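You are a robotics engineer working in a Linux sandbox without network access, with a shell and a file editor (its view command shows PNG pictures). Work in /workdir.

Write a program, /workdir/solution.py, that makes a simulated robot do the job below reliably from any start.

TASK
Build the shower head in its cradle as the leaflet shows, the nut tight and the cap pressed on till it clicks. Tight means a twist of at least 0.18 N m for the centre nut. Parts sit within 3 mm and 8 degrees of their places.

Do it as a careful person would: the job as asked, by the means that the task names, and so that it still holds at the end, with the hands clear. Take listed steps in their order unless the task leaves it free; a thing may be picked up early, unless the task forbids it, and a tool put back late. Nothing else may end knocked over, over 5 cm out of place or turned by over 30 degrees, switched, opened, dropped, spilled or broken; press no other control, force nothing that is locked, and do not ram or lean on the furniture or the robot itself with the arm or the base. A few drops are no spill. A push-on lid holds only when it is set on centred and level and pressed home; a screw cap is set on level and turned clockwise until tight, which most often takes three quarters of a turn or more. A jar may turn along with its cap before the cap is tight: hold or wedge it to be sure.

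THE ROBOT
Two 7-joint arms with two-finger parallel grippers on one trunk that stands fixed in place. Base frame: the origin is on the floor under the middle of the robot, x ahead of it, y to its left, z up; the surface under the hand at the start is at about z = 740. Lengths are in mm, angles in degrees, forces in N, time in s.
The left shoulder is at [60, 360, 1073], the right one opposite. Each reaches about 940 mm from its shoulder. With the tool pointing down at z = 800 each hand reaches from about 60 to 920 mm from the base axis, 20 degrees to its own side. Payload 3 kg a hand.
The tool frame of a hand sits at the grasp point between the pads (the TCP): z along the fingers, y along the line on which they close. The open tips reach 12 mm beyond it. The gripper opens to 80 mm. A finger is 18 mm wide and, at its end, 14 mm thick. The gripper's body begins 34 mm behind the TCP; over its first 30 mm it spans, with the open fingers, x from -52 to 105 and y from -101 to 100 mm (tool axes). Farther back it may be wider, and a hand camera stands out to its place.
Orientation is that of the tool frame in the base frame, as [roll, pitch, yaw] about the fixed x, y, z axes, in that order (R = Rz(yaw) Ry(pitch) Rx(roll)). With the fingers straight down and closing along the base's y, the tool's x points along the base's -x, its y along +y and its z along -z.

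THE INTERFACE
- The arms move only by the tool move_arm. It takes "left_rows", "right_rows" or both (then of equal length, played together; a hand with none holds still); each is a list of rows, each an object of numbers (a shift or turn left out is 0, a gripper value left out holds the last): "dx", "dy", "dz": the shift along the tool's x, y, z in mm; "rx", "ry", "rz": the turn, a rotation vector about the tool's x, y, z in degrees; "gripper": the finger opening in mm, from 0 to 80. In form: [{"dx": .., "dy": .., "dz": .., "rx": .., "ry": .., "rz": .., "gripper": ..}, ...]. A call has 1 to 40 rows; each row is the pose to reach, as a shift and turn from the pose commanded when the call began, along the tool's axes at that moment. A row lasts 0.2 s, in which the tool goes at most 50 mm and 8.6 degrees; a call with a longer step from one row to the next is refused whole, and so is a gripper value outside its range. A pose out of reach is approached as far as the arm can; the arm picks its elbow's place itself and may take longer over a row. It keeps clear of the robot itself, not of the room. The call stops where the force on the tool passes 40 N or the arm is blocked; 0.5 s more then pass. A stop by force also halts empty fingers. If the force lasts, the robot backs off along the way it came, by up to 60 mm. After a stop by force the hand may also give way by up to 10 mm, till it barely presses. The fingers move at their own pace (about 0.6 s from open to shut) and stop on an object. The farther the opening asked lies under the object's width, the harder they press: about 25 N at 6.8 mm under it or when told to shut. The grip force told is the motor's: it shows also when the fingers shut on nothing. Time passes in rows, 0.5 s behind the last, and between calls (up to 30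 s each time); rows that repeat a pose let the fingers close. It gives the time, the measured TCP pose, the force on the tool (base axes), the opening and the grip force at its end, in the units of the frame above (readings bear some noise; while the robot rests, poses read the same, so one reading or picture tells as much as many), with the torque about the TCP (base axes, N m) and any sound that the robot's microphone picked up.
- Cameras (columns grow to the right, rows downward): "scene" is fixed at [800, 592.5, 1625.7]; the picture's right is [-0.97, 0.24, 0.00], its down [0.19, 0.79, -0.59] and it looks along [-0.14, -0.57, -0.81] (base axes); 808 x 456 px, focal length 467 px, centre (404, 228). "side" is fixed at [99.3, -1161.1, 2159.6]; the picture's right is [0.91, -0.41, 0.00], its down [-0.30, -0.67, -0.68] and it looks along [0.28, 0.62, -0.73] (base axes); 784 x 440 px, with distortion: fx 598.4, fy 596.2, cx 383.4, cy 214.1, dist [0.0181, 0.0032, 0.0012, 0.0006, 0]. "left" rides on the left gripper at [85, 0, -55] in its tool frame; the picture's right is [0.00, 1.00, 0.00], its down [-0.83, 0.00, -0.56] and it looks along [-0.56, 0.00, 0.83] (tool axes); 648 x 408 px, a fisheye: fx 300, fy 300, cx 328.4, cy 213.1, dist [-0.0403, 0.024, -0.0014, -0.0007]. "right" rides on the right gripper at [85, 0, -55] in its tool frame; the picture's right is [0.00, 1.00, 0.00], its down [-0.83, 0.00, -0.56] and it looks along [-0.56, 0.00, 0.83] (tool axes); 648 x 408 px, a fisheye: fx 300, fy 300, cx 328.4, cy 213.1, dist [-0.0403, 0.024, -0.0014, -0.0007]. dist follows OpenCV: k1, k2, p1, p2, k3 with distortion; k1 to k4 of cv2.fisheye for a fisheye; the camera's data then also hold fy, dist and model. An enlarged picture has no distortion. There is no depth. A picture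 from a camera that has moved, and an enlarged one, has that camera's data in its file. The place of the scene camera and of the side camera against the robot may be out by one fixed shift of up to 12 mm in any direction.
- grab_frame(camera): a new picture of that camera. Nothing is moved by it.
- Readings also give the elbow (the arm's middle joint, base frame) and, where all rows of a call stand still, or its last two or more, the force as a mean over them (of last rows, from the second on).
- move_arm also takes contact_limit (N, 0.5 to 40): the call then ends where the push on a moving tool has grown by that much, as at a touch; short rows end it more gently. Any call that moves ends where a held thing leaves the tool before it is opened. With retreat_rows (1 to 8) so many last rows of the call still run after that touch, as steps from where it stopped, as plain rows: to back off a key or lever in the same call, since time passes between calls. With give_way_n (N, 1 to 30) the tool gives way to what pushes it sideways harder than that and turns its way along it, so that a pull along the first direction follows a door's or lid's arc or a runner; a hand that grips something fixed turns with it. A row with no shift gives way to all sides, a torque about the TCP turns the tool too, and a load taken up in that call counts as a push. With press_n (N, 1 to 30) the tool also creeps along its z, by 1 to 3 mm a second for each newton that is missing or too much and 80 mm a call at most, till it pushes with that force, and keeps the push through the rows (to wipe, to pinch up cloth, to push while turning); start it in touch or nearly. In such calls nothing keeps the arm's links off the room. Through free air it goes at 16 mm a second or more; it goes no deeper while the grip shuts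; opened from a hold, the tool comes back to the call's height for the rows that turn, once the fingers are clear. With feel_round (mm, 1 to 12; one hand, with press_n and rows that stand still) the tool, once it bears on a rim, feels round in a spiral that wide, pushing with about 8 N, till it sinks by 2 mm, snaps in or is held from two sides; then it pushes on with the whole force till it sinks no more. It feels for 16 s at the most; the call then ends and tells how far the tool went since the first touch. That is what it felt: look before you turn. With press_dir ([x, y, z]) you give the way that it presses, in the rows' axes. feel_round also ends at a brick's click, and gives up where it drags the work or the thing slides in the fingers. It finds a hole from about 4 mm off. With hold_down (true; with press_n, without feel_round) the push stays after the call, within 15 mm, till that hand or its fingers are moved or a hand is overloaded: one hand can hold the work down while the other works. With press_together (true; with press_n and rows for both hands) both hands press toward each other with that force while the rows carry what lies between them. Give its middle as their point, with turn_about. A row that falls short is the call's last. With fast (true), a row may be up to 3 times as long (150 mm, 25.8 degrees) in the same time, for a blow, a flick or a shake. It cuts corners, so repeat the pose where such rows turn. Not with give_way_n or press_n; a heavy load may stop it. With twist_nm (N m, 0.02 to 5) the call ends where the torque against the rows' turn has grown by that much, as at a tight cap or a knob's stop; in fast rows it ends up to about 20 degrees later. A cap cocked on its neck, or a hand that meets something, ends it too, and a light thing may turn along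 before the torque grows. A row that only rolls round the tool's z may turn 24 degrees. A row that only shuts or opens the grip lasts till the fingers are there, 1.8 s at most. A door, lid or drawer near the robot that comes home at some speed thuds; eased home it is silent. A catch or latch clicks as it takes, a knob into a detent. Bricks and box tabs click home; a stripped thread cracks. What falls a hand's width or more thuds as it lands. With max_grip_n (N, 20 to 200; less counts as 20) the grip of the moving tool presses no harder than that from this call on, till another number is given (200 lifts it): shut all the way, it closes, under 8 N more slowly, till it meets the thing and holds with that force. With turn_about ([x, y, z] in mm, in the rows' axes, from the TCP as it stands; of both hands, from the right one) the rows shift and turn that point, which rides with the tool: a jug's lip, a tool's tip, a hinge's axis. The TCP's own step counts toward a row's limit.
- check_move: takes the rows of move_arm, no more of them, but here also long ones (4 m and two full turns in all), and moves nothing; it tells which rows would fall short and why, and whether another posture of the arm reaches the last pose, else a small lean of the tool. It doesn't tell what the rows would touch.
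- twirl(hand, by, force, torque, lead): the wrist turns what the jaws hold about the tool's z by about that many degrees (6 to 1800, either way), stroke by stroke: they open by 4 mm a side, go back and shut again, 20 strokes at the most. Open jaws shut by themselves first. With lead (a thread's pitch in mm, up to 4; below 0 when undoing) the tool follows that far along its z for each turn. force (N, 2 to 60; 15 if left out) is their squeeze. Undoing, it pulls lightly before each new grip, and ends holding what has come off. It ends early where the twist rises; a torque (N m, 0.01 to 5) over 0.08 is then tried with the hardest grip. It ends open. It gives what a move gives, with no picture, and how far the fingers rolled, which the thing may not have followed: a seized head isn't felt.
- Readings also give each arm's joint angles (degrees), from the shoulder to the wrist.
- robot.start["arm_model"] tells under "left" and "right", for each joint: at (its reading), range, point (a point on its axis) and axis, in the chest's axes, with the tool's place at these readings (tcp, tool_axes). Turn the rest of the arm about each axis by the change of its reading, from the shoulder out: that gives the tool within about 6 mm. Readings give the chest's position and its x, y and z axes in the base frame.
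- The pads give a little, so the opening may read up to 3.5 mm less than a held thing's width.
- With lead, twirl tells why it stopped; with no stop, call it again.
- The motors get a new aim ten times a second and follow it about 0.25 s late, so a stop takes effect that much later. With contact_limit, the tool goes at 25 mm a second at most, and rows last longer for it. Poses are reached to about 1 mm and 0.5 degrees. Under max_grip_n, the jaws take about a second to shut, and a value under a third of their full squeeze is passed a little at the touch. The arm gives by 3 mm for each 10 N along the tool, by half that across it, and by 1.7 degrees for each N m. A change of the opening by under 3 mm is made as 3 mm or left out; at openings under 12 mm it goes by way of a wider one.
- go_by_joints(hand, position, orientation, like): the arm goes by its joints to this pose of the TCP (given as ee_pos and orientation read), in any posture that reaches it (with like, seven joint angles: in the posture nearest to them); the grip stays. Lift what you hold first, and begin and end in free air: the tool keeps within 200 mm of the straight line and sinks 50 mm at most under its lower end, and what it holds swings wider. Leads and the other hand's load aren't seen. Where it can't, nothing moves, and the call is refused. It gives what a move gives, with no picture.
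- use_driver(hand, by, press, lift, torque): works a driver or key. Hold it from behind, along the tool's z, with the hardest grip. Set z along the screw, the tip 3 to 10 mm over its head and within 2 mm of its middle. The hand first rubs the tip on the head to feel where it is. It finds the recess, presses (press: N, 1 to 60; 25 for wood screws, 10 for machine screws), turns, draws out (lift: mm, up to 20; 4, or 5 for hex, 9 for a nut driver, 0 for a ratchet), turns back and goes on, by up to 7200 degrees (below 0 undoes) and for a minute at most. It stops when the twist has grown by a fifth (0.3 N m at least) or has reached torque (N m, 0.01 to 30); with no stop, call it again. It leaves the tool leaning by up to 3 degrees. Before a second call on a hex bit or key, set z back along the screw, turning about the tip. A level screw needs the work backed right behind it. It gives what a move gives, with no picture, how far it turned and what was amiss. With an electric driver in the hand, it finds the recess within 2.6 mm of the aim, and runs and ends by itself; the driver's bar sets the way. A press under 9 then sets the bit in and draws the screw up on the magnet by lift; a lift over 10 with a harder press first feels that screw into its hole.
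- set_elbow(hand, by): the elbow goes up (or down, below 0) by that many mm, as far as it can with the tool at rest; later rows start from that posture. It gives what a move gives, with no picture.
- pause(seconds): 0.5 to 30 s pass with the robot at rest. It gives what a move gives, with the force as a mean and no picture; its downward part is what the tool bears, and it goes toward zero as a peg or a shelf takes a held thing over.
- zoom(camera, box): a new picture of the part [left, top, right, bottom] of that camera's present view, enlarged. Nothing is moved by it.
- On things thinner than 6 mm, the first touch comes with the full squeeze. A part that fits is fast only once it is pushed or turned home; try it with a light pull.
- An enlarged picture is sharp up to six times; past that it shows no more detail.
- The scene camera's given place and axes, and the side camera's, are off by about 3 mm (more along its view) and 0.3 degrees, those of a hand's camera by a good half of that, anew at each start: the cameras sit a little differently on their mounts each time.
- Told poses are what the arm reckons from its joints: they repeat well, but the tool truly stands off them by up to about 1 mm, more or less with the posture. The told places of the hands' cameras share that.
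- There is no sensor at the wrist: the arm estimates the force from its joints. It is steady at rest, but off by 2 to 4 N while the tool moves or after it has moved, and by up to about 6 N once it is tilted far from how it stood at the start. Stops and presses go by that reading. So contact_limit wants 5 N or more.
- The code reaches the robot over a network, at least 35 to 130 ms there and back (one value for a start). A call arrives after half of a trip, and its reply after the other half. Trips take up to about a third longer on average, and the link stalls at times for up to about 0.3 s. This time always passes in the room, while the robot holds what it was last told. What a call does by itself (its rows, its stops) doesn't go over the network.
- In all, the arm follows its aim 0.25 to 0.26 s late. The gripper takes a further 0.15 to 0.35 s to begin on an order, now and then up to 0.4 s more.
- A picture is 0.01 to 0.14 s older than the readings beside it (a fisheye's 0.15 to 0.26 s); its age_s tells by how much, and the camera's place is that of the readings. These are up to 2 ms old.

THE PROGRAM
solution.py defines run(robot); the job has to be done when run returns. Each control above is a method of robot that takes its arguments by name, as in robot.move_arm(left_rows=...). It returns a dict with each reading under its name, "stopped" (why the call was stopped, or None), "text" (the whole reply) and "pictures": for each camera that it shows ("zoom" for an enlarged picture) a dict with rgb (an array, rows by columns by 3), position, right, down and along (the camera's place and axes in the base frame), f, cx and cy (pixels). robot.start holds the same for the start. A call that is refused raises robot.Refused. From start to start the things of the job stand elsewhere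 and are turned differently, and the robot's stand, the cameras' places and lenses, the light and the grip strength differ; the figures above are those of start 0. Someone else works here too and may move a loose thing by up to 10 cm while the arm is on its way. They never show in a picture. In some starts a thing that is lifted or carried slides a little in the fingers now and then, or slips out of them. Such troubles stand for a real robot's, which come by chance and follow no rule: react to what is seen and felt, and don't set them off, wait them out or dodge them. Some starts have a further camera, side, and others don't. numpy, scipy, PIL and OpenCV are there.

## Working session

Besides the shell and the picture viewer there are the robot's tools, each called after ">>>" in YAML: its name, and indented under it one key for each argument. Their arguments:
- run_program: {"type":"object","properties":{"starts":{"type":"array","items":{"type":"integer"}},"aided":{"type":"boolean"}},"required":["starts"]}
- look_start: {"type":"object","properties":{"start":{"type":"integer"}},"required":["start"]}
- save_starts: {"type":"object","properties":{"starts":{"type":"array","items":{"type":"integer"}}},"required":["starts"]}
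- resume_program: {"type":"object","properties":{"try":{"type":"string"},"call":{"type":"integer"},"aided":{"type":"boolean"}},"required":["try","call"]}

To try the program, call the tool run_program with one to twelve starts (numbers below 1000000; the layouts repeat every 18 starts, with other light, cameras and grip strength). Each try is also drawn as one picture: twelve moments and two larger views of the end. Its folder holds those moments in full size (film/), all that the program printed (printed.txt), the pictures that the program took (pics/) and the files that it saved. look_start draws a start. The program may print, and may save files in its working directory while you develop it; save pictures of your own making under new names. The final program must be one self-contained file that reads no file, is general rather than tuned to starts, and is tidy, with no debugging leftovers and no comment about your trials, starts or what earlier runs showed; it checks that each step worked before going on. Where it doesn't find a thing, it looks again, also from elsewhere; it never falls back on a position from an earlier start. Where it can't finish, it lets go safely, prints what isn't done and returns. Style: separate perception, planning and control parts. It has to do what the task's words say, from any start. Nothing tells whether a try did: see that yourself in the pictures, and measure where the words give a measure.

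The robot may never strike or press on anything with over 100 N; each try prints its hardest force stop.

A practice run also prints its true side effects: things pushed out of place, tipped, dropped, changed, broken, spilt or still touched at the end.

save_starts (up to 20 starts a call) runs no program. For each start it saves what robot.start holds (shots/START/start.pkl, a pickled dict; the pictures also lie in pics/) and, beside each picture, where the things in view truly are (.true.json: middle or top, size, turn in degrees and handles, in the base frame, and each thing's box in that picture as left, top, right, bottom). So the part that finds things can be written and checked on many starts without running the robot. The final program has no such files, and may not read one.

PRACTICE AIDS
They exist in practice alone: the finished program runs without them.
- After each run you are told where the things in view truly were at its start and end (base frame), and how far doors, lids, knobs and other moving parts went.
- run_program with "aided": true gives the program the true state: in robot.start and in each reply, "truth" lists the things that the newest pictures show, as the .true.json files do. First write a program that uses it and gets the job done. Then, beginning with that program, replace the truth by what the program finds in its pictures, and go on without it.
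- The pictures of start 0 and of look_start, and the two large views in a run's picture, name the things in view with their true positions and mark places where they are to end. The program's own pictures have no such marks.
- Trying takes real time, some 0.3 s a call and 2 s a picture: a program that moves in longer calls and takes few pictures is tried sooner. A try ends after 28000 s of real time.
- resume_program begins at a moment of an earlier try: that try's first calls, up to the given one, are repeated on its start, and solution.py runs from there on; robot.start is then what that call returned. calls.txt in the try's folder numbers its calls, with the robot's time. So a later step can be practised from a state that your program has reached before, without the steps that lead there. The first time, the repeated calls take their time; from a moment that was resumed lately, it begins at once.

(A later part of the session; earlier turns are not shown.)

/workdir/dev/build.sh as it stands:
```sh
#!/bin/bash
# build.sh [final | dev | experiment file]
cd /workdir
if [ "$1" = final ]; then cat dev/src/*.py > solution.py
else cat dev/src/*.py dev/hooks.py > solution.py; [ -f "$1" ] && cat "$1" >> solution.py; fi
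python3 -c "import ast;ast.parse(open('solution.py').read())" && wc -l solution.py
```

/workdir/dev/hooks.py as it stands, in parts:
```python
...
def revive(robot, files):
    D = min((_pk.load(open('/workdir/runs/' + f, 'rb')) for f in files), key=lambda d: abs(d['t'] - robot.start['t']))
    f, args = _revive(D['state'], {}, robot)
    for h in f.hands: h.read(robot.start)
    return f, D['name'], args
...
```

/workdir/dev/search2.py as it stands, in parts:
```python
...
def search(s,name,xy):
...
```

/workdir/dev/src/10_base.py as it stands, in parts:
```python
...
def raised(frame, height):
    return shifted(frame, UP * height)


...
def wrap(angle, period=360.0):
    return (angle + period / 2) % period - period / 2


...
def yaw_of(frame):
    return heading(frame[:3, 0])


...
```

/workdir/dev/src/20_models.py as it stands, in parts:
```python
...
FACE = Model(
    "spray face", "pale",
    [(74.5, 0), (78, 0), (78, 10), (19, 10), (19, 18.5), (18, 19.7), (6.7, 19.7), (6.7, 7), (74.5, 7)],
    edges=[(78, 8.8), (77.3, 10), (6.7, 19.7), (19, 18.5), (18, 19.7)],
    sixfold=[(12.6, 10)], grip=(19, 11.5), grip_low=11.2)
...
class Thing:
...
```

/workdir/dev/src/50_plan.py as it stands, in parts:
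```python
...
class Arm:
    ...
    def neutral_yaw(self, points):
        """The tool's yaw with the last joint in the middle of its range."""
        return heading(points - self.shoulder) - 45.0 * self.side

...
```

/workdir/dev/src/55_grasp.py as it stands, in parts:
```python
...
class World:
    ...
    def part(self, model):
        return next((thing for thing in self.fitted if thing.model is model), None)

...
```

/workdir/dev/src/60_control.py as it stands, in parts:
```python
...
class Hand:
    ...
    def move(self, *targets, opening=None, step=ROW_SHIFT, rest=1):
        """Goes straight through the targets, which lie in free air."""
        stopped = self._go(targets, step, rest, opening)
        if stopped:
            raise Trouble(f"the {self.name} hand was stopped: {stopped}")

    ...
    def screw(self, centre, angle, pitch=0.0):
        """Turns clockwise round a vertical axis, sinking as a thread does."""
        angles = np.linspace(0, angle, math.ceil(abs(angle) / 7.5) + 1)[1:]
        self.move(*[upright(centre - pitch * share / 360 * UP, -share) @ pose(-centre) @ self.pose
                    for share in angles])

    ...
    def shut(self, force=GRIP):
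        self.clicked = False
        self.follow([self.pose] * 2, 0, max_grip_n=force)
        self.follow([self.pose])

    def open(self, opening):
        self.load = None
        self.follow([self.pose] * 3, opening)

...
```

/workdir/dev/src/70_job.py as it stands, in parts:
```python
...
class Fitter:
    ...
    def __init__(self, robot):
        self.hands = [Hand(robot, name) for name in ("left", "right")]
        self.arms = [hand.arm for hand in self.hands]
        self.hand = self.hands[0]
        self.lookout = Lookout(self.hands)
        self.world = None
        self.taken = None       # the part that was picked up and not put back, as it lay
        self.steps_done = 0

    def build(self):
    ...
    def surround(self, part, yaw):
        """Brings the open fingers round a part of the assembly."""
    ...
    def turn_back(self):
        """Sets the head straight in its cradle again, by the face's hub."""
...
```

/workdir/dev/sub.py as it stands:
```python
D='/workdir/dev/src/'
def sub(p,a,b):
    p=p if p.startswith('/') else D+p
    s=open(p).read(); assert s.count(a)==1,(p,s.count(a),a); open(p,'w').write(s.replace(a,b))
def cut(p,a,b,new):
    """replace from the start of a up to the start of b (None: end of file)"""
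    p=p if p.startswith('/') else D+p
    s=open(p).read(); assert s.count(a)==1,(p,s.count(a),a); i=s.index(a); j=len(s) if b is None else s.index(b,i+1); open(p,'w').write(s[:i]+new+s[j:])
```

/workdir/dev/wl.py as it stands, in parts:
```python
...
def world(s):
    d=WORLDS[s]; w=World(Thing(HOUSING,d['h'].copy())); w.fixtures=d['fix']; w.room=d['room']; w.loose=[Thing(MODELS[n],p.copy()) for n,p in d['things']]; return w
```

```bash
cd /workdir; cat > /tmp/ed.py <<'EOF'
from sub import sub
sub("70_job.py", '''            hand = self.hand
            neutral = hand.arm.neutral_yaw(face.middle)
            self.surround(face, neutral + wrap(yaw_of(face.pose) - neutral, 60))    # between the pods
            hand.shut(2 * hand.GRIP)
            hand.screw(face.middle, -np.clip(angle + 0.7 * np.sign(angle), -12, 12))
''', '''            hand, play = self.hand, 1.5 + 0.5 * go      # what the pads give before the head follows
            neutral = hand.arm.neutral_yaw(face.middle)
            hub = Thing(FACE, raised(face.pose, 1.8))   # keeps the finger tips from bearing on the face
            self.surround(hub, neutral + wrap(yaw_of(face.pose) - neutral, 60))     # between the pods
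            hand.shut(2 * hand.GRIP)
            hand.screw(face.middle, -np.clip(angle + play * np.sign(angle), -12, 12))
''')
EOF
PYTHONPATH=dev python3 /tmp/ed.py
cat > dev/e21.py <<'EOF'

def experiment(robot):
    f, name, args = revive(robot, ['068_start749000/states/624_turn_back.pkl' if robot.start['left_ee_pos'][1] > 25 else '068_start388073/states/494_turn_back.pkl'])
    face, hand = f.world.part(FACE), f.hand
    seen = []
    look = f.head_turn
    def head_turn():
        seen.append(round(float(look()), 1)); return seen[-1]
    f.head_turn = head_turn
    for push in (0, 5, 7, 12, 4, 9):
        if push:
            neutral = hand.arm.neutral_yaw(face.middle)
            f.surround(Thing(FACE, raised(face.pose, 1.8)), neutral + wrap(yaw_of(face.pose) - neutral, 60))
            hand.shut(60); hand.screw(face.middle, push); hand.open(FACE.width + 4)
            hand.move(raised(hand.pose, 25), step=8, rest=0)
        seen.clear()
        try: f.turn_back()
        except Trouble as t: print(t)
        print(push, seen)
EOF
dev/build.sh dev/e21.py
```

```text
2400 solution.py
```

>>> resume_program:
  try: "067_start749000"
  call: 513

```text
start 749000: the program crashed; ended at 912 s after 0 calls; force stops 0; side effects: none; picture: runs/071_start749000/film.png
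truly, at the start (base frame, mm): white strainer middle [446.0, 104.0, 744.0], turned -146.0 degrees; flow limiter middle [474.0, -266.0, 744.0], turned 49.0 degrees; rubber seal middle [585.0, 245.0, 753.0], turned -90.0 degrees; pod carrier middle [629.0, 433.0, 747.0], turned -12.0 degrees; rain pod middle [623.0, -64.0, 750.0], turned 2.0 degrees; mist pod middle [380.0, -64.0, 750.0], turned -56.0 degrees; rain pod middle [517.0, -16.0, 750.0], turned -180.0 degrees; mist pod middle [799.0, 35.0, 750.0], turned 22.0 degrees; rain pod middle [536.0, -92.0, 750.0], turned 87.0 degrees; mist pod middle [732.0, -63.0, 750.0], turned -167.0 degrees; pulse turbine middle [802.0, -60.0, 745.0], turned 177.0 degrees; spray face middle [677.0, -332.0, 750.0], turned 154.0 degrees; centre nut middle [532.0, 30.0, 746.0], turned 10.0 degrees; trim cap middle [760.0, 338.0, 748.0], turned 2.0 degrees; shower housing middle [650.0, 50.0, 796.0], turned -90.0 degrees
truly, at the end (base frame, mm): rain pod middle [671.0, 8.0, 821.0], turned 51.0 degrees; mist pod middle [696.0, 47.0, 821.0], turned -70.0 degrees; rain pod middle [604.0, 51.0, 821.0], turned -161.0 degrees; mist pod middle [625.0, 11.0, 821.0], turned 150.0 degrees; rain pod middle [675.0, 87.0, 821.0], turned 94.0 degrees; mist pod middle [629.0, 90.0, 821.0], turned -174.0 degrees; spray face middle [650.0, 49.0, 825.0], turned 147.0 degrees; centre nut middle [650.0, 49.0, 841.0], turned -60.0 degrees; trim cap middle [760.0, 338.0, 748.0], turned 2.0 degrees; shower housing middle [650.0, 49.0, 796.0], turned -93.0 degrees; leaflet middle [996.0, 93.0, 873.0], turned -93.0 degrees
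Traceback (most recent call last):
  File "solution.py", line 2379, in run
    (globals().get('experiment') or _main)(p)
    ~~~~~~~~~~~~~~~~~~~~~~~~~~~~~~~~~~~~~~^^^
  File "solution.py", line 2398, in experiment
    try: f.turn_back()
         ~~~~~~~~~~~^^
  File "solution.py", line 2366, in g
    _pk.dump(dict(t=_PROXY[0].t, name=name, state=_plain([self, list(a)], memo)), open('states/%d_%s.pkl' % (_PROXY[0].n, name), 'wb'))
    ~~~~~~~~^^^^^^^^^^^^^^^^^^^^^^^^^^^^^^^^^^^^^^^^^^^^^^^^^^^^^^^^^^^^^^^^^^^^^^^^^^^^^^^^^^^^^^^^^^^^^^^^^^^^^^^^^^^^^^^^^^^^^^^^^^^
AttributeError: Can't get local object 'experiment.<locals>.head_turn'
```

>>> resume_program:
  try: "067_start388073"
  call: 505

```text
start 388073: the program crashed; ended at 912 s after 0 calls; force stops 0; side effects: none; picture: runs/072_start388073/film.png
truly, at the start (base frame, mm): white strainer middle [409.0, -50.0, 744.0], turned -7.0 degrees; flow limiter middle [517.0, -145.0, 744.0], turned -53.0 degrees; rubber seal middle [585.0, 198.0, 753.0], turned -91.0 degrees; pod carrier middle [765.0, 195.0, 757.0], turned -90.0 degrees; rain pod middle [588.0, -304.0, 750.0], turned -17.0 degrees; mist pod middle [513.0, -89.0, 750.0], turned 123.0 degrees; rain pod middle [358.0, -365.0, 750.0], turned -128.0 degrees; mist pod middle [478.0, -318.0, 750.0], turned -176.0 degrees; rain pod middle [613.0, -209.0, 750.0], turned 112.0 degrees; mist pod middle [507.0, -404.0, 750.0], turned -70.0 degrees; pulse turbine middle [694.0, -360.0, 745.0], turned -175.0 degrees; spray face middle [759.0, -272.0, 757.0], turned 28.0 degrees; centre nut middle [596.0, 335.0, 746.0], turned -5.0 degrees; trim cap middle [843.0, 318.0, 748.0], turned -60.0 degrees; shower housing middle [650.0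, 0.0, 796.0], turned -90.0 degrees
truly, at the end (base frame, mm): white strainer middle [649.0, 0.0, 793.0], turned -18.0 degrees; flow limiter middle [648.0, 1.0, 802.0], turned -50.0 degrees; rubber seal middle [648.0, 1.0, 804.0], turned -84.0 degrees; pod carrier middle [648.0, 0.0, 814.0], turned -94.0 degrees; rain pod middle [674.0, 38.0, 821.0], turned 5.0 degrees; mist pod middle [622.0, -38.0, 821.0], turned 108.0 degrees; rain pod middle [602.0, 3.0, 821.0], turned -75.0 degrees; mist pod middle [628.0, 41.0, 821.0], turned 179.0 degrees; rain pod middle [668.0, -41.0, 821.0], turned 121.0 degrees; mist pod middle [694.0, -3.0, 821.0], turned -50.0 degrees; pulse turbine middle [648.0, 0.0, 816.0], turned -161.0 degrees; spray face middle [649.0, 1.0, 825.0], turned 26.0 degrees; centre nut middle [649.0, 1.0, 841.0], turned 79.0 degrees; trim cap middle [843.0, 318.0, 748.0], turned -60.0 degrees; shower housing middle [649.0, 1.0, 796.0], turned -93.0 degrees; leaflet middle [1009.0, 22.0, 873.0], turned -91.0 degrees
Traceback (most recent call last):
  File "solution.py", line 2379, in run
    (globals().get('experiment') or _main)(p)
    ~~~~~~~~~~~~~~~~~~~~~~~~~~~~~~~~~~~~~~^^^
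  File "solution.py", line 2398, in experiment
    try: f.turn_back()
         ~~~~~~~~~~~^^
  File "solution.py", line 2366, in g
    _pk.dump(dict(t=_PROXY[0].t, name=name, state=_plain([self, list(a)], memo)), open('states/%d_%s.pkl' % (_PROXY[0].n, name), 'wb'))
    ~~~~~~~~^^^^^^^^^^^^^^^^^^^^^^^^^^^^^^^^^^^^^^^^^^^^^^^^^^^^^^^^^^^^^^^^^^^^^^^^^^^^^^^^^^^^^^^^^^^^^^^^^^^^^^^^^^^^^^^^^^^^^^^^^^^
AttributeError: Can't get local object 'experiment.<locals>.head_turn'
```

```bash
cd /workdir; sed -i 's/    look = f.head_turn/    look = Fitter.head_turn/; s/    def head_turn():/    def head_turn(self):/; s/float(look())/float(look(self))/; s/    f.head_turn = head_turn/    Fitter.head_turn = head_turn/' dev/e21.py; dev/build.sh dev/e21.py
```

```text
2400 solution.py
```

>>> resume_program:
  try: "067_start749000"
  call: 513

```text
start 749000: the program ran to its end; ended at 1074 s after 101 calls; force stops 0; side effects: none; picture: runs/073_start749000/film.png
truly, at the start (base frame, mm): white strainer middle [446.0, 104.0, 744.0], turned -146.0 degrees; flow limiter middle [474.0, -266.0, 744.0], turned 49.0 degrees; rubber seal middle [585.0, 245.0, 753.0], turned -90.0 degrees; pod carrier middle [629.0, 433.0, 747.0], turned -12.0 degrees; rain pod middle [623.0, -64.0, 750.0], turned 2.0 degrees; mist pod middle [380.0, -64.0, 750.0], turned -56.0 degrees; rain pod middle [517.0, -16.0, 750.0], turned -180.0 degrees; mist pod middle [799.0, 35.0, 750.0], turned 22.0 degrees; rain pod middle [536.0, -92.0, 750.0], turned 87.0 degrees; mist pod middle [732.0, -63.0, 750.0], turned -167.0 degrees; pulse turbine middle [802.0, -60.0, 745.0], turned 177.0 degrees; spray face middle [677.0, -332.0, 750.0], turned 154.0 degrees; centre nut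 middle [532.0, 30.0, 746.0], turned 10.0 degrees; trim cap middle [760.0, 338.0, 748.0], turned 2.0 degrees; shower housing middle [650.0, 50.0, 796.0], turned -90.0 degrees
truly, at the end (base frame, mm): rain pod middle [672.0, 9.0, 821.0], turned 53.0 degrees; mist pod middle [697.0, 49.0, 821.0], turned -68.0 degrees; rain pod middle [604.0, 51.0, 821.0], turned -160.0 degrees; mist pod middle [627.0, 10.0, 821.0], turned 153.0 degrees; rain pod middle [674.0, 89.0, 821.0], turned 96.0 degrees; mist pod middle [628.0, 90.0, 821.0], turned -172.0 degrees; spray face middle [650.0, 50.0, 825.0], turned 149.0 degrees; centre nut middle [650.0, 50.0, 841.0], turned -58.0 degrees; trim cap middle [760.0, 338.0, 748.0], turned 2.0 degrees; shower housing middle [650.0, 50.0, 796.0], turned -91.0 degrees; leaflet middle [996.0, 93.0, 873.0], turned -93.0 degrees
0 [3.4, 0.4]
5 [3.6, -0.3]
7 [4.1, 0.7]
12 [5.2, 1.1]
4 [3.9, 0.5]
9 [5.0, 1.1]
```

>>> resume_program:
  try: "067_start388073"
  call: 505

```text
start 388073: the program ran to its end; ended at 1345 s after 266 calls; force stops 0; side effects: none; picture: runs/074_start388073/film.png
truly, at the start (base frame, mm): white strainer middle [409.0, -50.0, 744.0], turned -7.0 degrees; flow limiter middle [517.0, -145.0, 744.0], turned -53.0 degrees; rubber seal middle [585.0, 198.0, 753.0], turned -91.0 degrees; pod carrier middle [765.0, 195.0, 757.0], turned -90.0 degrees; rain pod middle [588.0, -304.0, 750.0], turned -17.0 degrees; mist pod middle [513.0, -89.0, 750.0], turned 123.0 degrees; rain pod middle [358.0, -365.0, 750.0], turned -128.0 degrees; mist pod middle [478.0, -318.0, 750.0], turned -176.0 degrees; rain pod middle [613.0, -209.0, 750.0], turned 112.0 degrees; mist pod middle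 [507.0, -404.0, 750.0], turned -70.0 degrees; pulse turbine middle [694.0, -360.0, 745.0], turned -175.0 degrees; spray face middle [759.0, -272.0, 757.0], turned 28.0 degrees; centre nut middle [596.0, 335.0, 746.0], turned -5.0 degrees; trim cap middle [843.0, 318.0, 748.0], turned -60.0 degrees; shower housing middle [650.0, 0.0, 796.0], turned -90.0 degrees
truly, at the end (base frame, mm): rain pod middle [677.0, 39.0, 821.0], turned 10.0 degrees; mist pod middle [625.0, -38.0, 821.0], turned 92.0 degrees; rain pod middle [605.0, 5.0, 821.0], turned -78.0 degrees; mist pod middle [632.0, 42.0, 821.0], turned 178.0 degrees; rain pod middle [671.0, -41.0, 821.0], turned 120.0 degrees; mist pod middle [697.0, -4.0, 821.0], turned -55.0 degrees; spray face middle [651.0, 1.0, 825.0], turned 25.0 degrees; centre nut middle [651.0, 1.0, 841.0], turned 78.0 degrees; trim cap middle [843.0, 318.0, 748.0], turned -60.0 degrees; shower housing middle [651.0, 1.0, 796.0], turned -94.0 degrees; leaflet middle [1009.0, 22.0, 873.0], turned -91.0 degrees
the head doesn't come straight in its cradle
0 [4.1, 4.0, 4.0, 3.2, 3.1]
5 [3.3, 3.4, 2.6, 2.1]
7 [2.7, 2.6, 2.6, 2.1]
12 [3.6, 3.5, 2.9, 2.5, 2.5]
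the head doesn't come straight in its cradle
4 [3.4, 3.1, 3.3, 3.3, 3.4]
the head doesn't come straight in its cradle
9 [5.0, 5.0, 5.0, 5.1, 5.2]
```

```bash
cd /workdir; cat > /tmp/ed.py <<'EOF'
from sub import sub
sub("70_job.py", '''            hand, play = self.hand, 1.5 + 0.5 * go      # what the pads give before the head follows
''', '''            hand, play = self.hand, 0.5 + 0.5 * go      # what the pads give before the head follows
''')
sub("70_job.py", '''            hand.screw(face.middle, -np.clip(angle + play * np.sign(angle), -12, 12))
''', '''            hand.move(raised(hand.pose, 2))             # eases the head's weight off the cradle
            hand.screw(face.middle, -np.clip(angle + play * np.sign(angle), -12, 12))
            hand.move(raised(hand.pose, -2))
''')
EOF
PYTHONPATH=dev python3 /tmp/ed.py; dev/build.sh dev/e21.py
```

```text
2402 solution.py
```

>>> resume_program:
  try: "067_start388073"
  call: 505
  aided: true

```text
start 388073: the program ran to its end; ended at 1055 s after 91 calls; force stops 0; side effects: none; picture: runs/075_start388073/film.png
truly, at the start (base frame, mm): white strainer middle [409.0, -50.0, 744.0], turned -7.0 degrees; flow limiter middle [517.0, -145.0, 744.0], turned -53.0 degrees; rubber seal middle [585.0, 198.0, 753.0], turned -91.0 degrees; pod carrier middle [765.0, 195.0, 757.0], turned -90.0 degrees; rain pod middle [588.0, -304.0, 750.0], turned -17.0 degrees; mist pod middle [513.0, -89.0, 750.0], turned 123.0 degrees; rain pod middle [358.0, -365.0, 750.0], turned -128.0 degrees; mist pod middle [478.0, -318.0, 750.0], turned -176.0 degrees; rain pod middle [613.0, -209.0, 750.0], turned 112.0 degrees; mist pod middle [507.0, -404.0, 750.0], turned -70.0 degrees; pulse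 turbine middle [694.0, -360.0, 745.0], turned -175.0 degrees; spray face middle [759.0, -272.0, 757.0], turned 28.0 degrees; centre nut middle [596.0, 335.0, 746.0], turned -5.0 degrees; trim cap middle [843.0, 318.0, 748.0], turned -60.0 degrees; shower housing middle [650.0, 0.0, 796.0], turned -90.0 degrees
truly, at the end (base frame, mm): rain pod middle [672.0, 40.0, 821.0], turned 9.0 degrees; mist pod middle [626.0, -39.0, 821.0], turned 112.0 degrees; rain pod middle [603.0, 1.0, 821.0], turned -74.0 degrees; mist pod middle [627.0, 40.0, 821.0], turned -177.0 degrees; rain pod middle [672.0, -39.0, 821.0], turned 125.0 degrees; mist pod middle [696.0, 0.0, 821.0], turned -51.0 degrees; spray face middle [650.0, 1.0, 825.0], turned 30.0 degrees; centre nut middle [650.0, 1.0, 841.0], turned 83.0 degrees; trim cap middle [843.0, 318.0, 748.0], turned -60.0 degrees; shower housing middle [650.0, 1.0, 796.0], turned -89.0 degrees; leaflet middle [1009.0, 22.0, 873.0], turned -91.0 degrees
0 [4.1, 0.6]
5 [1.9, -0.2]
7 [1.1]
12 [2.7, -0.1]
4 [0.8]
9 [2.3, 0.2]
```

```bash
cd /workdir; d=$(ls -d runs/*_start388073 | tail -1); head -60 $d/log.txt | grep -v "TRUE.*\(pod \|strainer\|limiter\|seal\|turbine\|cap\|nut\)\|fit[0-9]" | sed 's/J\[[^]]*\]//' | cut -c1-200
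```

```text
>> turn_back   [call 0]
>> head_turn   [call 0]
   TRUE #1 spray face [649.0, 1.0, 825.0] yaw 26.0 tilt 0
   TRUE #1 shower housing [649.0, 1.0, 796.0] yaw -93.0 tilt 0
   TRUE #1 leaflet [1009.0, 22.0, 873.0] yaw -91.0 tilt 0
#1 t=914.6 L  n=9 g=80.0  -> [664.4, 15.5, 916.2] [-179.7, 0.3, 43.6] F[-0.6, -1.0, -1.7] T[0.02, -0.09, -0.07] w=79.9 gf=0.0  
<< head_turn 4.1062573736568595
>> surround spray face@[648.78   0.76 816.83] tilt 0.0 yaw 55.9 -64.10625737365685  [call 2]
#3 t=919.2 L  n=16 g=48.0  -> [649.1, 1.5, 865.3] [179.8, -0.1, 115.7] F[-1.6, -0.8, 0.9] T[-0.01, -0.16, -0.1] w=48.0 gf=0.0  
#4 t=921.4 L  n=8 g= {'contact_limit': 7.0} -> [649.4, 2.0, 840.3] [179.7, -0.1, 116.2] F[-1.0, -0.9, -1.1] T[-0.01, -0.17, 0.01] w=48.0 gf=0.0  
#5 t=922.8 L  n=2 g=0.0 {'max_grip_n': 60.0} -> [649.2, 1.9, 840.2] [179.8, -0.1, 116.2] F[-1.4, -1.0, -0.6] T[-0.05, -0.09, -0.12] w=37.2 gf=24.6  
#6 t=923.6 L  n=1 g=  -> [649.2, 1.9, 840.2] [179.8, -0.1, 116.2] F[-1.2, -0.9, -0.5] T[-0.11, 0.0, -0.08] w=37.2 gf=24.3  
#7 t=924.6 L  n=2 g=  -> [649.1, 1.9, 840.3] [179.8, -0.2, 116.2] F[-0.7, -1.6, -5.5] T[0.03, -0.23, 0.09] w=37.2 gf=24.0  
   TRUE #8 spray face [649.0, 1.0, 825.0] yaw 29.0 tilt 0
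   TRUE #8 shower housing [649.0, 1.0, 796.0] yaw -90.0 tilt 0
#8 t=925.6 L  n=2 g=  -> [649.3, 2.0, 840.4] [179.9, 0.2, 120.6] F[-0.8, -1.8, -6.2] T[0.12, -0.12, -0.09] w=37.2 gf=24.2  
#9 t=926.6 L  n=2 g=  -> [649.3, 2.0, 840.4] [179.9, 0.3, 120.6] F[-2.3, -0.6, -0.5] T[0.05, -0.02, -0.21] w=37.2 gf=23.6  
#10 t=928.2 L  n=3 g=42.0  -> [649.3, 2.0, 840.4] [179.9, 0.3, 120.6] F[-1.6, -1.3, -0.5] T[0.12, -0.18, -0.08] w=42.1 gf=0.1  
#11 t=929.6 L  n=4 g=  -> [649.2, 1.9, 865.3] [179.9, 0.3, 120.6] F[-2.2, -0.2, -0.5] T[0.03, -0.22, -0.11] w=42.1 gf=0.1  
>> head_turn   [call 11]
#12 t=932.3 L  n=9 g=80.0  -> [638.8, 17.2, 916.0] [-179.9, 0.0, 123.7] F[-1.6, -1.2, 0.0] T[0.11, -0.21, 0.04] w=79.9 gf=0.1  
<< head_turn 0.6316586116798248
>> surround spray face@[649.06   0.99 816.83] tilt 0.0 yaw 59.4 -60.63165861167981  [call 13]
#14 t=935.8 L  n=9 g=48.0  -> [649.2, 2.3, 865.1] [-179.8, -0.3, 119.2] F[-1.1, -0.8, -0.1] T[0.03, -0.17, 0.03] w=48.0 gf=0.0  
#15 t=937.9 L  n=8 g= {'contact_limit': 7.0} -> [649.6, 1.8, 840.6] [179.7, 0.2, 119.2] F[-2.8, -0.6, 1.5] T[-0.04, -0.29, 0.07] w=48.0 gf=0.1  
#16 t=939.9 L  n=2 g=0.0 {'max_grip_n': 60} -> [649.4, 1.7, 840.7] [179.8, 0.2, 119.5] F[-2.5, -0.2, 1.5] T[-0.07, -0.21, -0.01] w=37.2 gf=23.7  
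#17 t=940.6 L  n=1 g=  -> [649.4, 1.7, 840.7] [179.8, 0.2, 119.5] F[-2.5, -0.5, 1.3] T[0.09, -0.46, 0.23] w=37.2 gf=23.6  
```

>>> resume_program:
  try: "067_start749000"
  call: 513

```text
start 749000: the program ran to its end; ended at 1082 s after 113 calls; force stops 0; side effects: none; picture: runs/076_start749000/film.png
truly, at the start (base frame, mm): white strainer middle [446.0, 104.0, 744.0], turned -146.0 degrees; flow limiter middle [474.0, -266.0, 744.0], turned 49.0 degrees; rubber seal middle [585.0, 245.0, 753.0], turned -90.0 degrees; pod carrier middle [629.0, 433.0, 747.0], turned -12.0 degrees; rain pod middle [623.0, -64.0, 750.0], turned 2.0 degrees; mist pod middle [380.0, -64.0, 750.0], turned -56.0 degrees; rain pod middle [517.0, -16.0, 750.0], turned -180.0 degrees; mist pod middle [799.0, 35.0, 750.0], turned 22.0 degrees; rain pod middle [536.0, -92.0, 750.0], turned 87.0 degrees; mist pod middle [732.0, -63.0, 750.0], turned -167.0 degrees; pulse turbine middle [802.0, -60.0, 745.0], turned 177.0 degrees; spray face middle [677.0, -332.0, 750.0], turned 154.0 degrees; centre nut middle [532.0, 30.0, 746.0], turned 10.0 degrees; trim cap middle [760.0, 338.0, 748.0], turned 2.0 degrees; shower housing middle [650.0, 50.0, 796.0], turned -90.0 degrees
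truly, at the end (base frame, mm): rain pod middle [673.0, 10.0, 821.0], turned 54.0 degrees; mist pod middle [697.0, 49.0, 821.0], turned -66.0 degrees; rain pod middle [604.0, 50.0, 821.0], turned -153.0 degrees; mist pod middle [627.0, 10.0, 821.0], turned 154.0 degrees; rain pod middle [673.0, 90.0, 821.0], turned 97.0 degrees; mist pod middle [627.0, 90.0, 821.0], turned -171.0 degrees; spray face middle [650.0, 50.0, 825.0], turned 150.0 degrees; centre nut middle [650.0, 50.0, 841.0], turned -56.0 degrees; trim cap middle [760.0, 338.0, 748.0], turned 2.0 degrees; shower housing middle [650.0, 50.0, 796.0], turned -90.0 degrees; leaflet middle [996.0, 93.0, 873.0], turned -93.0 degrees
0 [3.4, -0.3]
5 [2.8, 0.1]
7 [4.2, -0.1]
12 [4.3, -0.1]
4 [2.2, -0.2]
9 [4.6, 0.1]
```

```bash
cd /workdir; dev/build.sh final; awk 'length>120 {print FILENAME": "FNR": "length}' solution.py; diff dev/old/solution_064.py solution.py; cp solution.py dev/old/solution_077.py; python3 - <<'EOF'
import random,glob,re
used={int(re.search(r'start(\d+)',d).group(1)) for d in glob.glob('runs/*start*')}|{int(d.split('/')[-1]) for d in glob.glob('shots/*') if d.split('/')[-1].isdigit()}
r=random.SystemRandom()
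lays=list(range(18)); r.shuffle(lays)
out=[]
for lay in lays:
    while True:
        n=r.randrange(1000,1000000)
        if n not in used and n%18==lay: out.append(n); break
print(out,[n%18 for n in out])
EOF
```

```text
2246 solution.py
2203c2203
<             hand = self.hand
---
>             hand, play = self.hand, 0.5 + 0.5 * go      # what the pads give before the head follows
2205c2205,2206
<             self.surround(face, neutral + wrap(yaw_of(face.pose) - neutral, 60))    # between the pods
---
>             hub = Thing(FACE, raised(face.pose, 1.8))   # keeps the finger tips from bearing on the face
>             self.surround(hub, neutral + wrap(yaw_of(face.pose) - neutral, 60))     # between the pods
2207c2208,2210
<             hand.screw(face.middle, -np.clip(angle + 0.7 * np.sign(angle), -12, 12))
---
>             hand.move(raised(hand.pose, 2))             # eases the head's weight off the cradle
>             hand.screw(face.middle, -np.clip(angle + play * np.sign(angle), -12, 12))
>             hand.move(raised(hand.pose, -2))
[279203, 533357, 165152, 817074, 859110, 388076, 135375, 826459, 94233, 281603, 974218, 156789, 639476, 536326, 804001, 332058, 310123, 230734] [5, 17, 2, 0, 6, 14, 15, 7, 3, 11, 4, 9, 8, 16, 13, 12, 1, 10]
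```

>>> run_program:
  starts: [279203,533357,165152,817074,859110,388076]

```text
start 279203: the program ran to its end; ended at 953 s after 561 calls; force stops 0; side effects: none; picture: runs/077_start279203/film.png
truly, at the start (base frame, mm): white strainer middle [619.0, -380.0, 744.0], turned 51.0 degrees; flow limiter middle [502.0, -338.0, 744.0], turned -59.0 degrees; rubber seal middle [585.0, 195.0, 753.0], turned -90.0 degrees; pod carrier middle [781.0, 185.0, 757.0], turned -70.0 degrees; rain pod middle [581.0, -312.0, 750.0], turned 44.0 degrees; mist pod middle [572.0, -111.0, 750.0], turned -14.0 degrees; rain pod middle [452.0, -139.0, 750.0], turned -26.0 degrees; mist pod middle [428.0, -1.0, 750.0], turned 149.0 degrees; rain pod middle [687.0, -477.0, 750.0], turned 75.0 degrees; mist pod middle [852.0, -37.0, 750.0], turned -37.0 degrees; pulse turbine middle [776.0, -87.0, 745.0], turned -20.0 degrees; spray face middle [829.0, -368.0, 750.0], turned -18.0 degrees; centre nut middle [770.0, 346.0, 746.0], turned 137.0 degrees; trim cap middle [677.0, 440.0, 748.0], turned -103.0 degrees; shower housing middle [650.0, 0.0, 796.0], turned -90.0 degrees
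truly, at the end (base frame, mm): white strainer middle [649.0, -1.0, 793.0], turned 78.0 degrees; flow limiter middle [650.0, 0.0, 802.0], turned -30.0 degrees; rubber seal middle [650.0, 0.0, 804.0], turned -73.0 degrees; pod carrier middle [650.0, -1.0, 814.0], turned -90.0 degrees; rain pod middle [604.0, -1.0, 821.0], turned 65.0 degrees; mist pod middle [696.0, -1.0, 821.0], turned -26.0 degrees; rain pod middle [673.0, -41.0, 821.0], turned -27.0 degrees; mist pod middle [627.0, 39.0, 821.0], turned 123.0 degrees; rain pod middle [673.0, 39.0, 821.0], turned 116.0 degrees; mist pod middle [627.0, -40.0, 821.0], turned 8.0 degrees; pulse turbine middle [650.0, 0.0, 816.0], turned -68.0 degrees; spray face middle [649.0, -1.0, 825.0], turned -30.0 degrees; centre nut middle [650.0, 0.0, 841.0], turned -135.0 degrees; trim cap middle [650.0, 0.0, 843.0], turned -142.0 degrees
Trying again: the strainer isn't where it was seen.
The shower head is built.

start 533357: the program ran to its end; ended at 1086 s after 611 calls; force stops 0; side effects: none; picture: runs/077_start533357/film.png
truly, at the start (base frame, mm): white strainer middle [604.0, -471.0, 744.0], turned 143.0 degrees; flow limiter middle [830.0, -23.0, 744.0], turned 65.0 degrees; rubber seal middle [635.0, 145.0, 753.0], turned -90.0 degrees; pod carrier middle [812.0, 127.0, 757.0], turned 2.0 degrees; rain pod middle [617.0, -368.0, 750.0], turned -22.0 degrees; mist pod middle [526.0, -356.0, 750.0], turned -82.0 degrees; rain pod middle [560.0, -284.0, 750.0], turned -65.0 degrees; mist pod middle [728.0, -342.0, 750.0], turned -2.0 degrees; rain pod middle [680.0, -405.0, 750.0], turned -33.0 degrees; mist pod middle [616.0, -175.0, 750.0], turned -142.0 degrees; pulse turbine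 middle [684.0, -231.0, 745.0], turned -50.0 degrees; spray face middle [869.0, -374.0, 750.0], turned 86.0 degrees; centre nut middle [639.0, 290.0, 746.0], turned -167.0 degrees; trim cap middle [740.0, 330.0, 748.0], turned 61.0 degrees; shower housing middle [700.0, -50.0, 796.0], turned -90.0 degrees
truly, at the end (base frame, mm): white strainer middle [699.0, -49.0, 793.0], turned 176.0 degrees; flow limiter middle [699.0, -49.0, 802.0], turned 65.0 degrees; rubber seal middle [699.0, -48.0, 804.0], turned -90.0 degrees; pod carrier middle [699.0, -49.0, 814.0], turned -31.0 degrees; rain pod middle [653.0, -49.0, 821.0], turned 6.0 degrees; mist pod middle [745.0, -50.0, 821.0], turned -61.0 degrees; rain pod middle [721.0, -89.0, 821.0], turned -54.0 degrees; mist pod middle [677.0, -9.0, 821.0], turned 33.0 degrees; rain pod middle [723.0, -10.0, 821.0], turned -4.0 degrees; mist pod middle [675.0, -88.0, 821.0], turned -142.0 degrees; pulse turbine middle [699.0, -49.0, 816.0], turned 15.0 degrees; spray face middle [700.0, -49.0, 825.0], turned 149.0 degrees; centre nut middle [699.0, -49.0, 841.0], turned -74.0 degrees; trim cap middle [699.0, -49.0, 844.0], turned 31.0 degrees
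The shower head is built.

start 165152: the program ran to its end; ended at 996 s after 559 calls; force stops 0; side effects: none; picture: runs/077_start165152/film.png
truly, at the start (base frame, mm): white strainer middle [446.0, 105.0, 744.0], turned -146.0 degrees; flow limiter middle [474.0, -266.0, 744.0], turned 49.0 degrees; rubber seal middle [585.0, 245.0, 753.0], turned -90.0 degrees; pod carrier middle [629.0, 434.0, 747.0], turned -12.0 degrees; rain pod middle [623.0, -63.0, 750.0], turned 2.0 degrees; mist pod middle [380.0, -64.0, 750.0], turned -56.0 degrees; rain pod middle [517.0, -16.0, 750.0], turned -180.0 degrees; mist pod middle [799.0, 35.0, 750.0], turned 22.0 degrees; rain pod middle [536.0, -92.0, 750.0], turned 87.0 degrees; mist pod middle [732.0, -62.0, 750.0], turned -167.0 degrees; pulse turbine middle [802.0, -60.0, 745.0], turned 177.0 degrees; spray face middle [677.0, -332.0, 750.0], turned 154.0 degrees; centre nut middle [532.0, 30.0, 746.0], turned 10.0 degrees; trim cap middle [760.0, 339.0, 748.0], turned 2.0 degrees; shower housing middle [650.0, 50.0, 796.0], turned -90.0 degrees
truly, at the end (base frame, mm): white strainer middle [649.0, 51.0, 793.0], turned -142.0 degrees; flow limiter middle [649.0, 51.0, 802.0], turned 68.0 degrees; rubber seal middle [649.0, 51.0, 804.0], turned -151.0 degrees; pod carrier middle [649.0, 50.0, 814.0], turned -30.0 degrees; rain pod middle [671.0, 10.0, 821.0], turned 54.0 degrees; mist pod middle [694.0, 50.0, 821.0], turned -68.0 degrees; rain pod middle [603.0, 50.0, 821.0], turned -178.0 degrees; mist pod middle [625.0, 11.0, 821.0], turned 94.0 degrees; rain pod middle [672.0, 90.0, 821.0], turned 97.0 degrees; mist pod middle [626.0, 90.0, 821.0], turned -171.0 degrees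; pulse turbine middle [649.0, 51.0, 816.0], turned -88.0 degrees; spray face middle [649.0, 51.0, 825.0], turned 150.0 degrees; centre nut middle [649.0, 50.0, 841.0], turned -45.0 degrees; trim cap middle [649.0, 50.0, 843.0], turned -22.0 degrees
The shower head is built.

start 817074: the program ran to its end; ended at 978 s after 559 calls; force stops 0; side effects: none; picture: runs/077_start817074/film.png
truly, at the start (base frame, mm): white strainer middle [442.0, -160.0, 744.0], turned -35.0 degrees; flow limiter middle [535.0, -279.0, 744.0], turned 124.0 degrees; rubber seal middle [585.0, 195.0, 753.0], turned -90.0 degrees; pod carrier middle [769.0, 183.0, 757.0], turned 177.0 degrees; rain pod middle [633.0, -140.0, 750.0], turned -41.0 degrees; mist pod middle [695.0, -151.0, 750.0], turned 25.0 degrees; rain pod middle [529.0, -50.0, 750.0], turned -95.0 degrees; mist pod middle [799.0, -56.0, 750.0], turned -168.0 degrees; rain pod middle [534.0, -179.0, 750.0], turned -86.0 degrees; mist pod middle [854.0, -237.0, 750.0], turned -92.0 degrees; pulse turbine middle [500.0, -365.0, 745.0], turned -149.0 degrees; spray face middle [710.0, -369.0, 750.0], turned 166.0 degrees; centre nut middle [481.0, 69.0, 746.0], turned -39.0 degrees; trim cap middle [734.0, 359.0, 748.0], turned -24.0 degrees; shower housing middle [650.0, 0.0, 796.0], turned -90.0 degrees
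truly, at the end (base frame, mm): white strainer middle [649.0, 0.0, 793.0], turned -29.0 degrees; flow limiter middle [649.0, 0.0, 802.0], turned 149.0 degrees; rubber seal middle [649.0, 0.0, 804.0], turned -73.0 degrees; pod carrier middle [649.0, 0.0, 814.0], turned 150.0 degrees; rain pod middle [603.0, 0.0, 821.0], turned -36.0 degrees; mist pod middle [695.0, 0.0, 821.0], turned 37.0 degrees; rain pod middle [672.0, -40.0, 821.0], turned 170.0 degrees; mist pod middle [626.0, -40.0, 821.0], turned 119.0 degrees; rain pod middle [671.0, 39.0, 821.0], turned -65.0 degrees; mist pod middle [625.0, 39.0, 821.0], turned -48.0 degrees; pulse turbine middle [649.0, 0.0, 816.0], turned -132.0 degrees; spray face middle [649.0, 1.0, 825.0], turned -150.0 degrees; centre nut middle [650.0, 0.0, 841.0], turned 78.0 degrees; trim cap middle [650.0, 0.0, 843.0], turned -53.0 degrees
Trying again: the rain pod isn't where it was seen.
The shower head is built.

start 859110: the program ran to its end; ended at 1196 s after 664 calls; force stops 0; side effects: none; picture: runs/077_start859110/film.png
truly, at the start (base frame, mm): white strainer middle [819.0, -72.0, 744.0], turned -149.0 degrees; flow limiter middle [774.0, -150.0, 744.0], turned -10.0 degrees; rubber seal middle [585.0, 95.0, 753.0], turned -90.0 degrees; pod carrier middle [765.0, 95.0, 757.0], turned -90.0 degrees; rain pod middle [476.0, -309.0, 750.0], turned 81.0 degrees; mist pod middle [545.0, -401.0, 750.0], turned 159.0 degrees; rain pod middle [636.0, -336.0, 750.0], turned 56.0 degrees; mist pod middle [560.0, -532.0, 750.0], turned -45.0 degrees; rain pod middle [602.0, -253.0, 750.0], turned -75.0 degrees; mist pod middle [552.0, -269.0, 750.0], turned 10.0 degrees; pulse turbine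 middle [932.0, -351.0, 745.0], turned -95.0 degrees; spray face middle [749.0, -473.0, 750.0], turned -92.0 degrees; centre nut middle [516.0, 267.0, 746.0], turned 46.0 degrees; trim cap middle [679.0, 249.0, 748.0], turned -114.0 degrees; shower housing middle [650.0, -100.0, 796.0], turned -90.0 degrees
truly, at the end (base frame, mm): white strainer middle [651.0, -101.0, 793.0], turned -32.0 degrees; flow limiter middle [651.0, -100.0, 802.0], turned 81.0 degrees; rubber seal middle [651.0, -101.0, 804.0], turned -38.0 degrees; pod carrier middle [651.0, -101.0, 814.0], turned -91.0 degrees; rain pod middle [674.0, -62.0, 821.0], turned 98.0 degrees; mist pod middle [629.0, -61.0, 821.0], turned -172.0 degrees; rain pod middle [605.0, -100.0, 821.0], turned 77.0 degrees; mist pod middle [697.0, -102.0, 821.0], turned 6.0 degrees; rain pod middle [673.0, -142.0, 821.0], turned -66.0 degrees; mist pod middle [627.0, -140.0, 821.0], turned 21.0 degrees; pulse turbine middle [651.0, -101.0, 816.0], turned -76.0 degrees; spray face middle [651.0, -101.0, 825.0], turned -91.0 degrees; centre nut middle [651.0, -101.0, 841.0], turned 128.0 degrees; trim cap middle [651.0, -101.0, 843.0], turned -142.0 degrees
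Trying again: the fingers didn't close on the mist pod.
Trying again: the mist pod slipped out of the right hand.
The shower head is built.

start 388076: the program ran to its end; ended at 1167 s after 627 calls; force stops 0; side effects: none; picture: runs/077_start388076/film.png
truly, at the start (base frame, mm): white strainer middle [474.0, 78.0, 744.0], turned 1.0 degrees; flow limiter middle [411.0, 39.0, 744.0], turned -79.0 degrees; rubber seal middle [585.0, 295.0, 753.0], turned -90.0 degrees; pod carrier middle [765.0, 295.0, 757.0], turned -90.0 degrees; rain pod middle [648.0, -21.0, 750.0], turned 115.0 degrees; mist pod middle [565.0, -62.0, 750.0], turned 112.0 degrees; rain pod middle [586.0, -138.0, 750.0], turned 117.0 degrees; mist pod middle [579.0, -199.0, 750.0], turned -111.0 degrees; rain pod middle [653.0, -275.0, 750.0], turned 96.0 degrees; mist pod middle [477.0, -225.0, 750.0], turned -57.0 degrees; pulse turbine middle [658.0, -127.0, 745.0], turned 37.0 degrees; spray face middle [796.0, -156.0, 755.0], turned 95.0 degrees; centre nut middle [704.0, 425.0, 746.0], turned -167.0 degrees; trim cap middle [814.0, 460.0, 748.0], turned -125.0 degrees; shower housing middle [650.0, 100.0, 796.0], turned -90.0 degrees
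truly, at the end (base frame, mm): white strainer middle [649.0, 100.0, 793.0], turned 75.0 degrees; flow limiter middle [649.0, 99.0, 802.0], turned -55.0 degrees; rubber seal middle [649.0, 100.0, 804.0], turned -65.0 degrees; pod carrier middle [649.0, 99.0, 814.0], turned -89.0 degrees; rain pod middle [672.0, 60.0, 821.0], turned 152.0 degrees; mist pod middle [626.0, 59.0, 821.0], turned 102.0 degrees; rain pod middle [603.0, 99.0, 821.0], turned 123.0 degrees; mist pod middle [625.0, 139.0, 821.0], turned -105.0 degrees; rain pod middle [671.0, 140.0, 821.0], turned 127.0 degrees; mist pod middle [695.0, 100.0, 821.0], turned -37.0 degrees; pulse turbine middle [649.0, 99.0, 816.0], turned -17.0 degrees; spray face middle [649.0, 100.0, 825.0], turned 91.0 degrees; centre nut middle [649.0, 99.0, 841.0], turned -77.0 degrees; trim cap middle [649.0, 99.0, 843.0], turned -158.0 degrees
Trying again: the strainer slipped out of the left hand.
Trying again: the turbine slipped out of the right hand.
The shower head is built.
```

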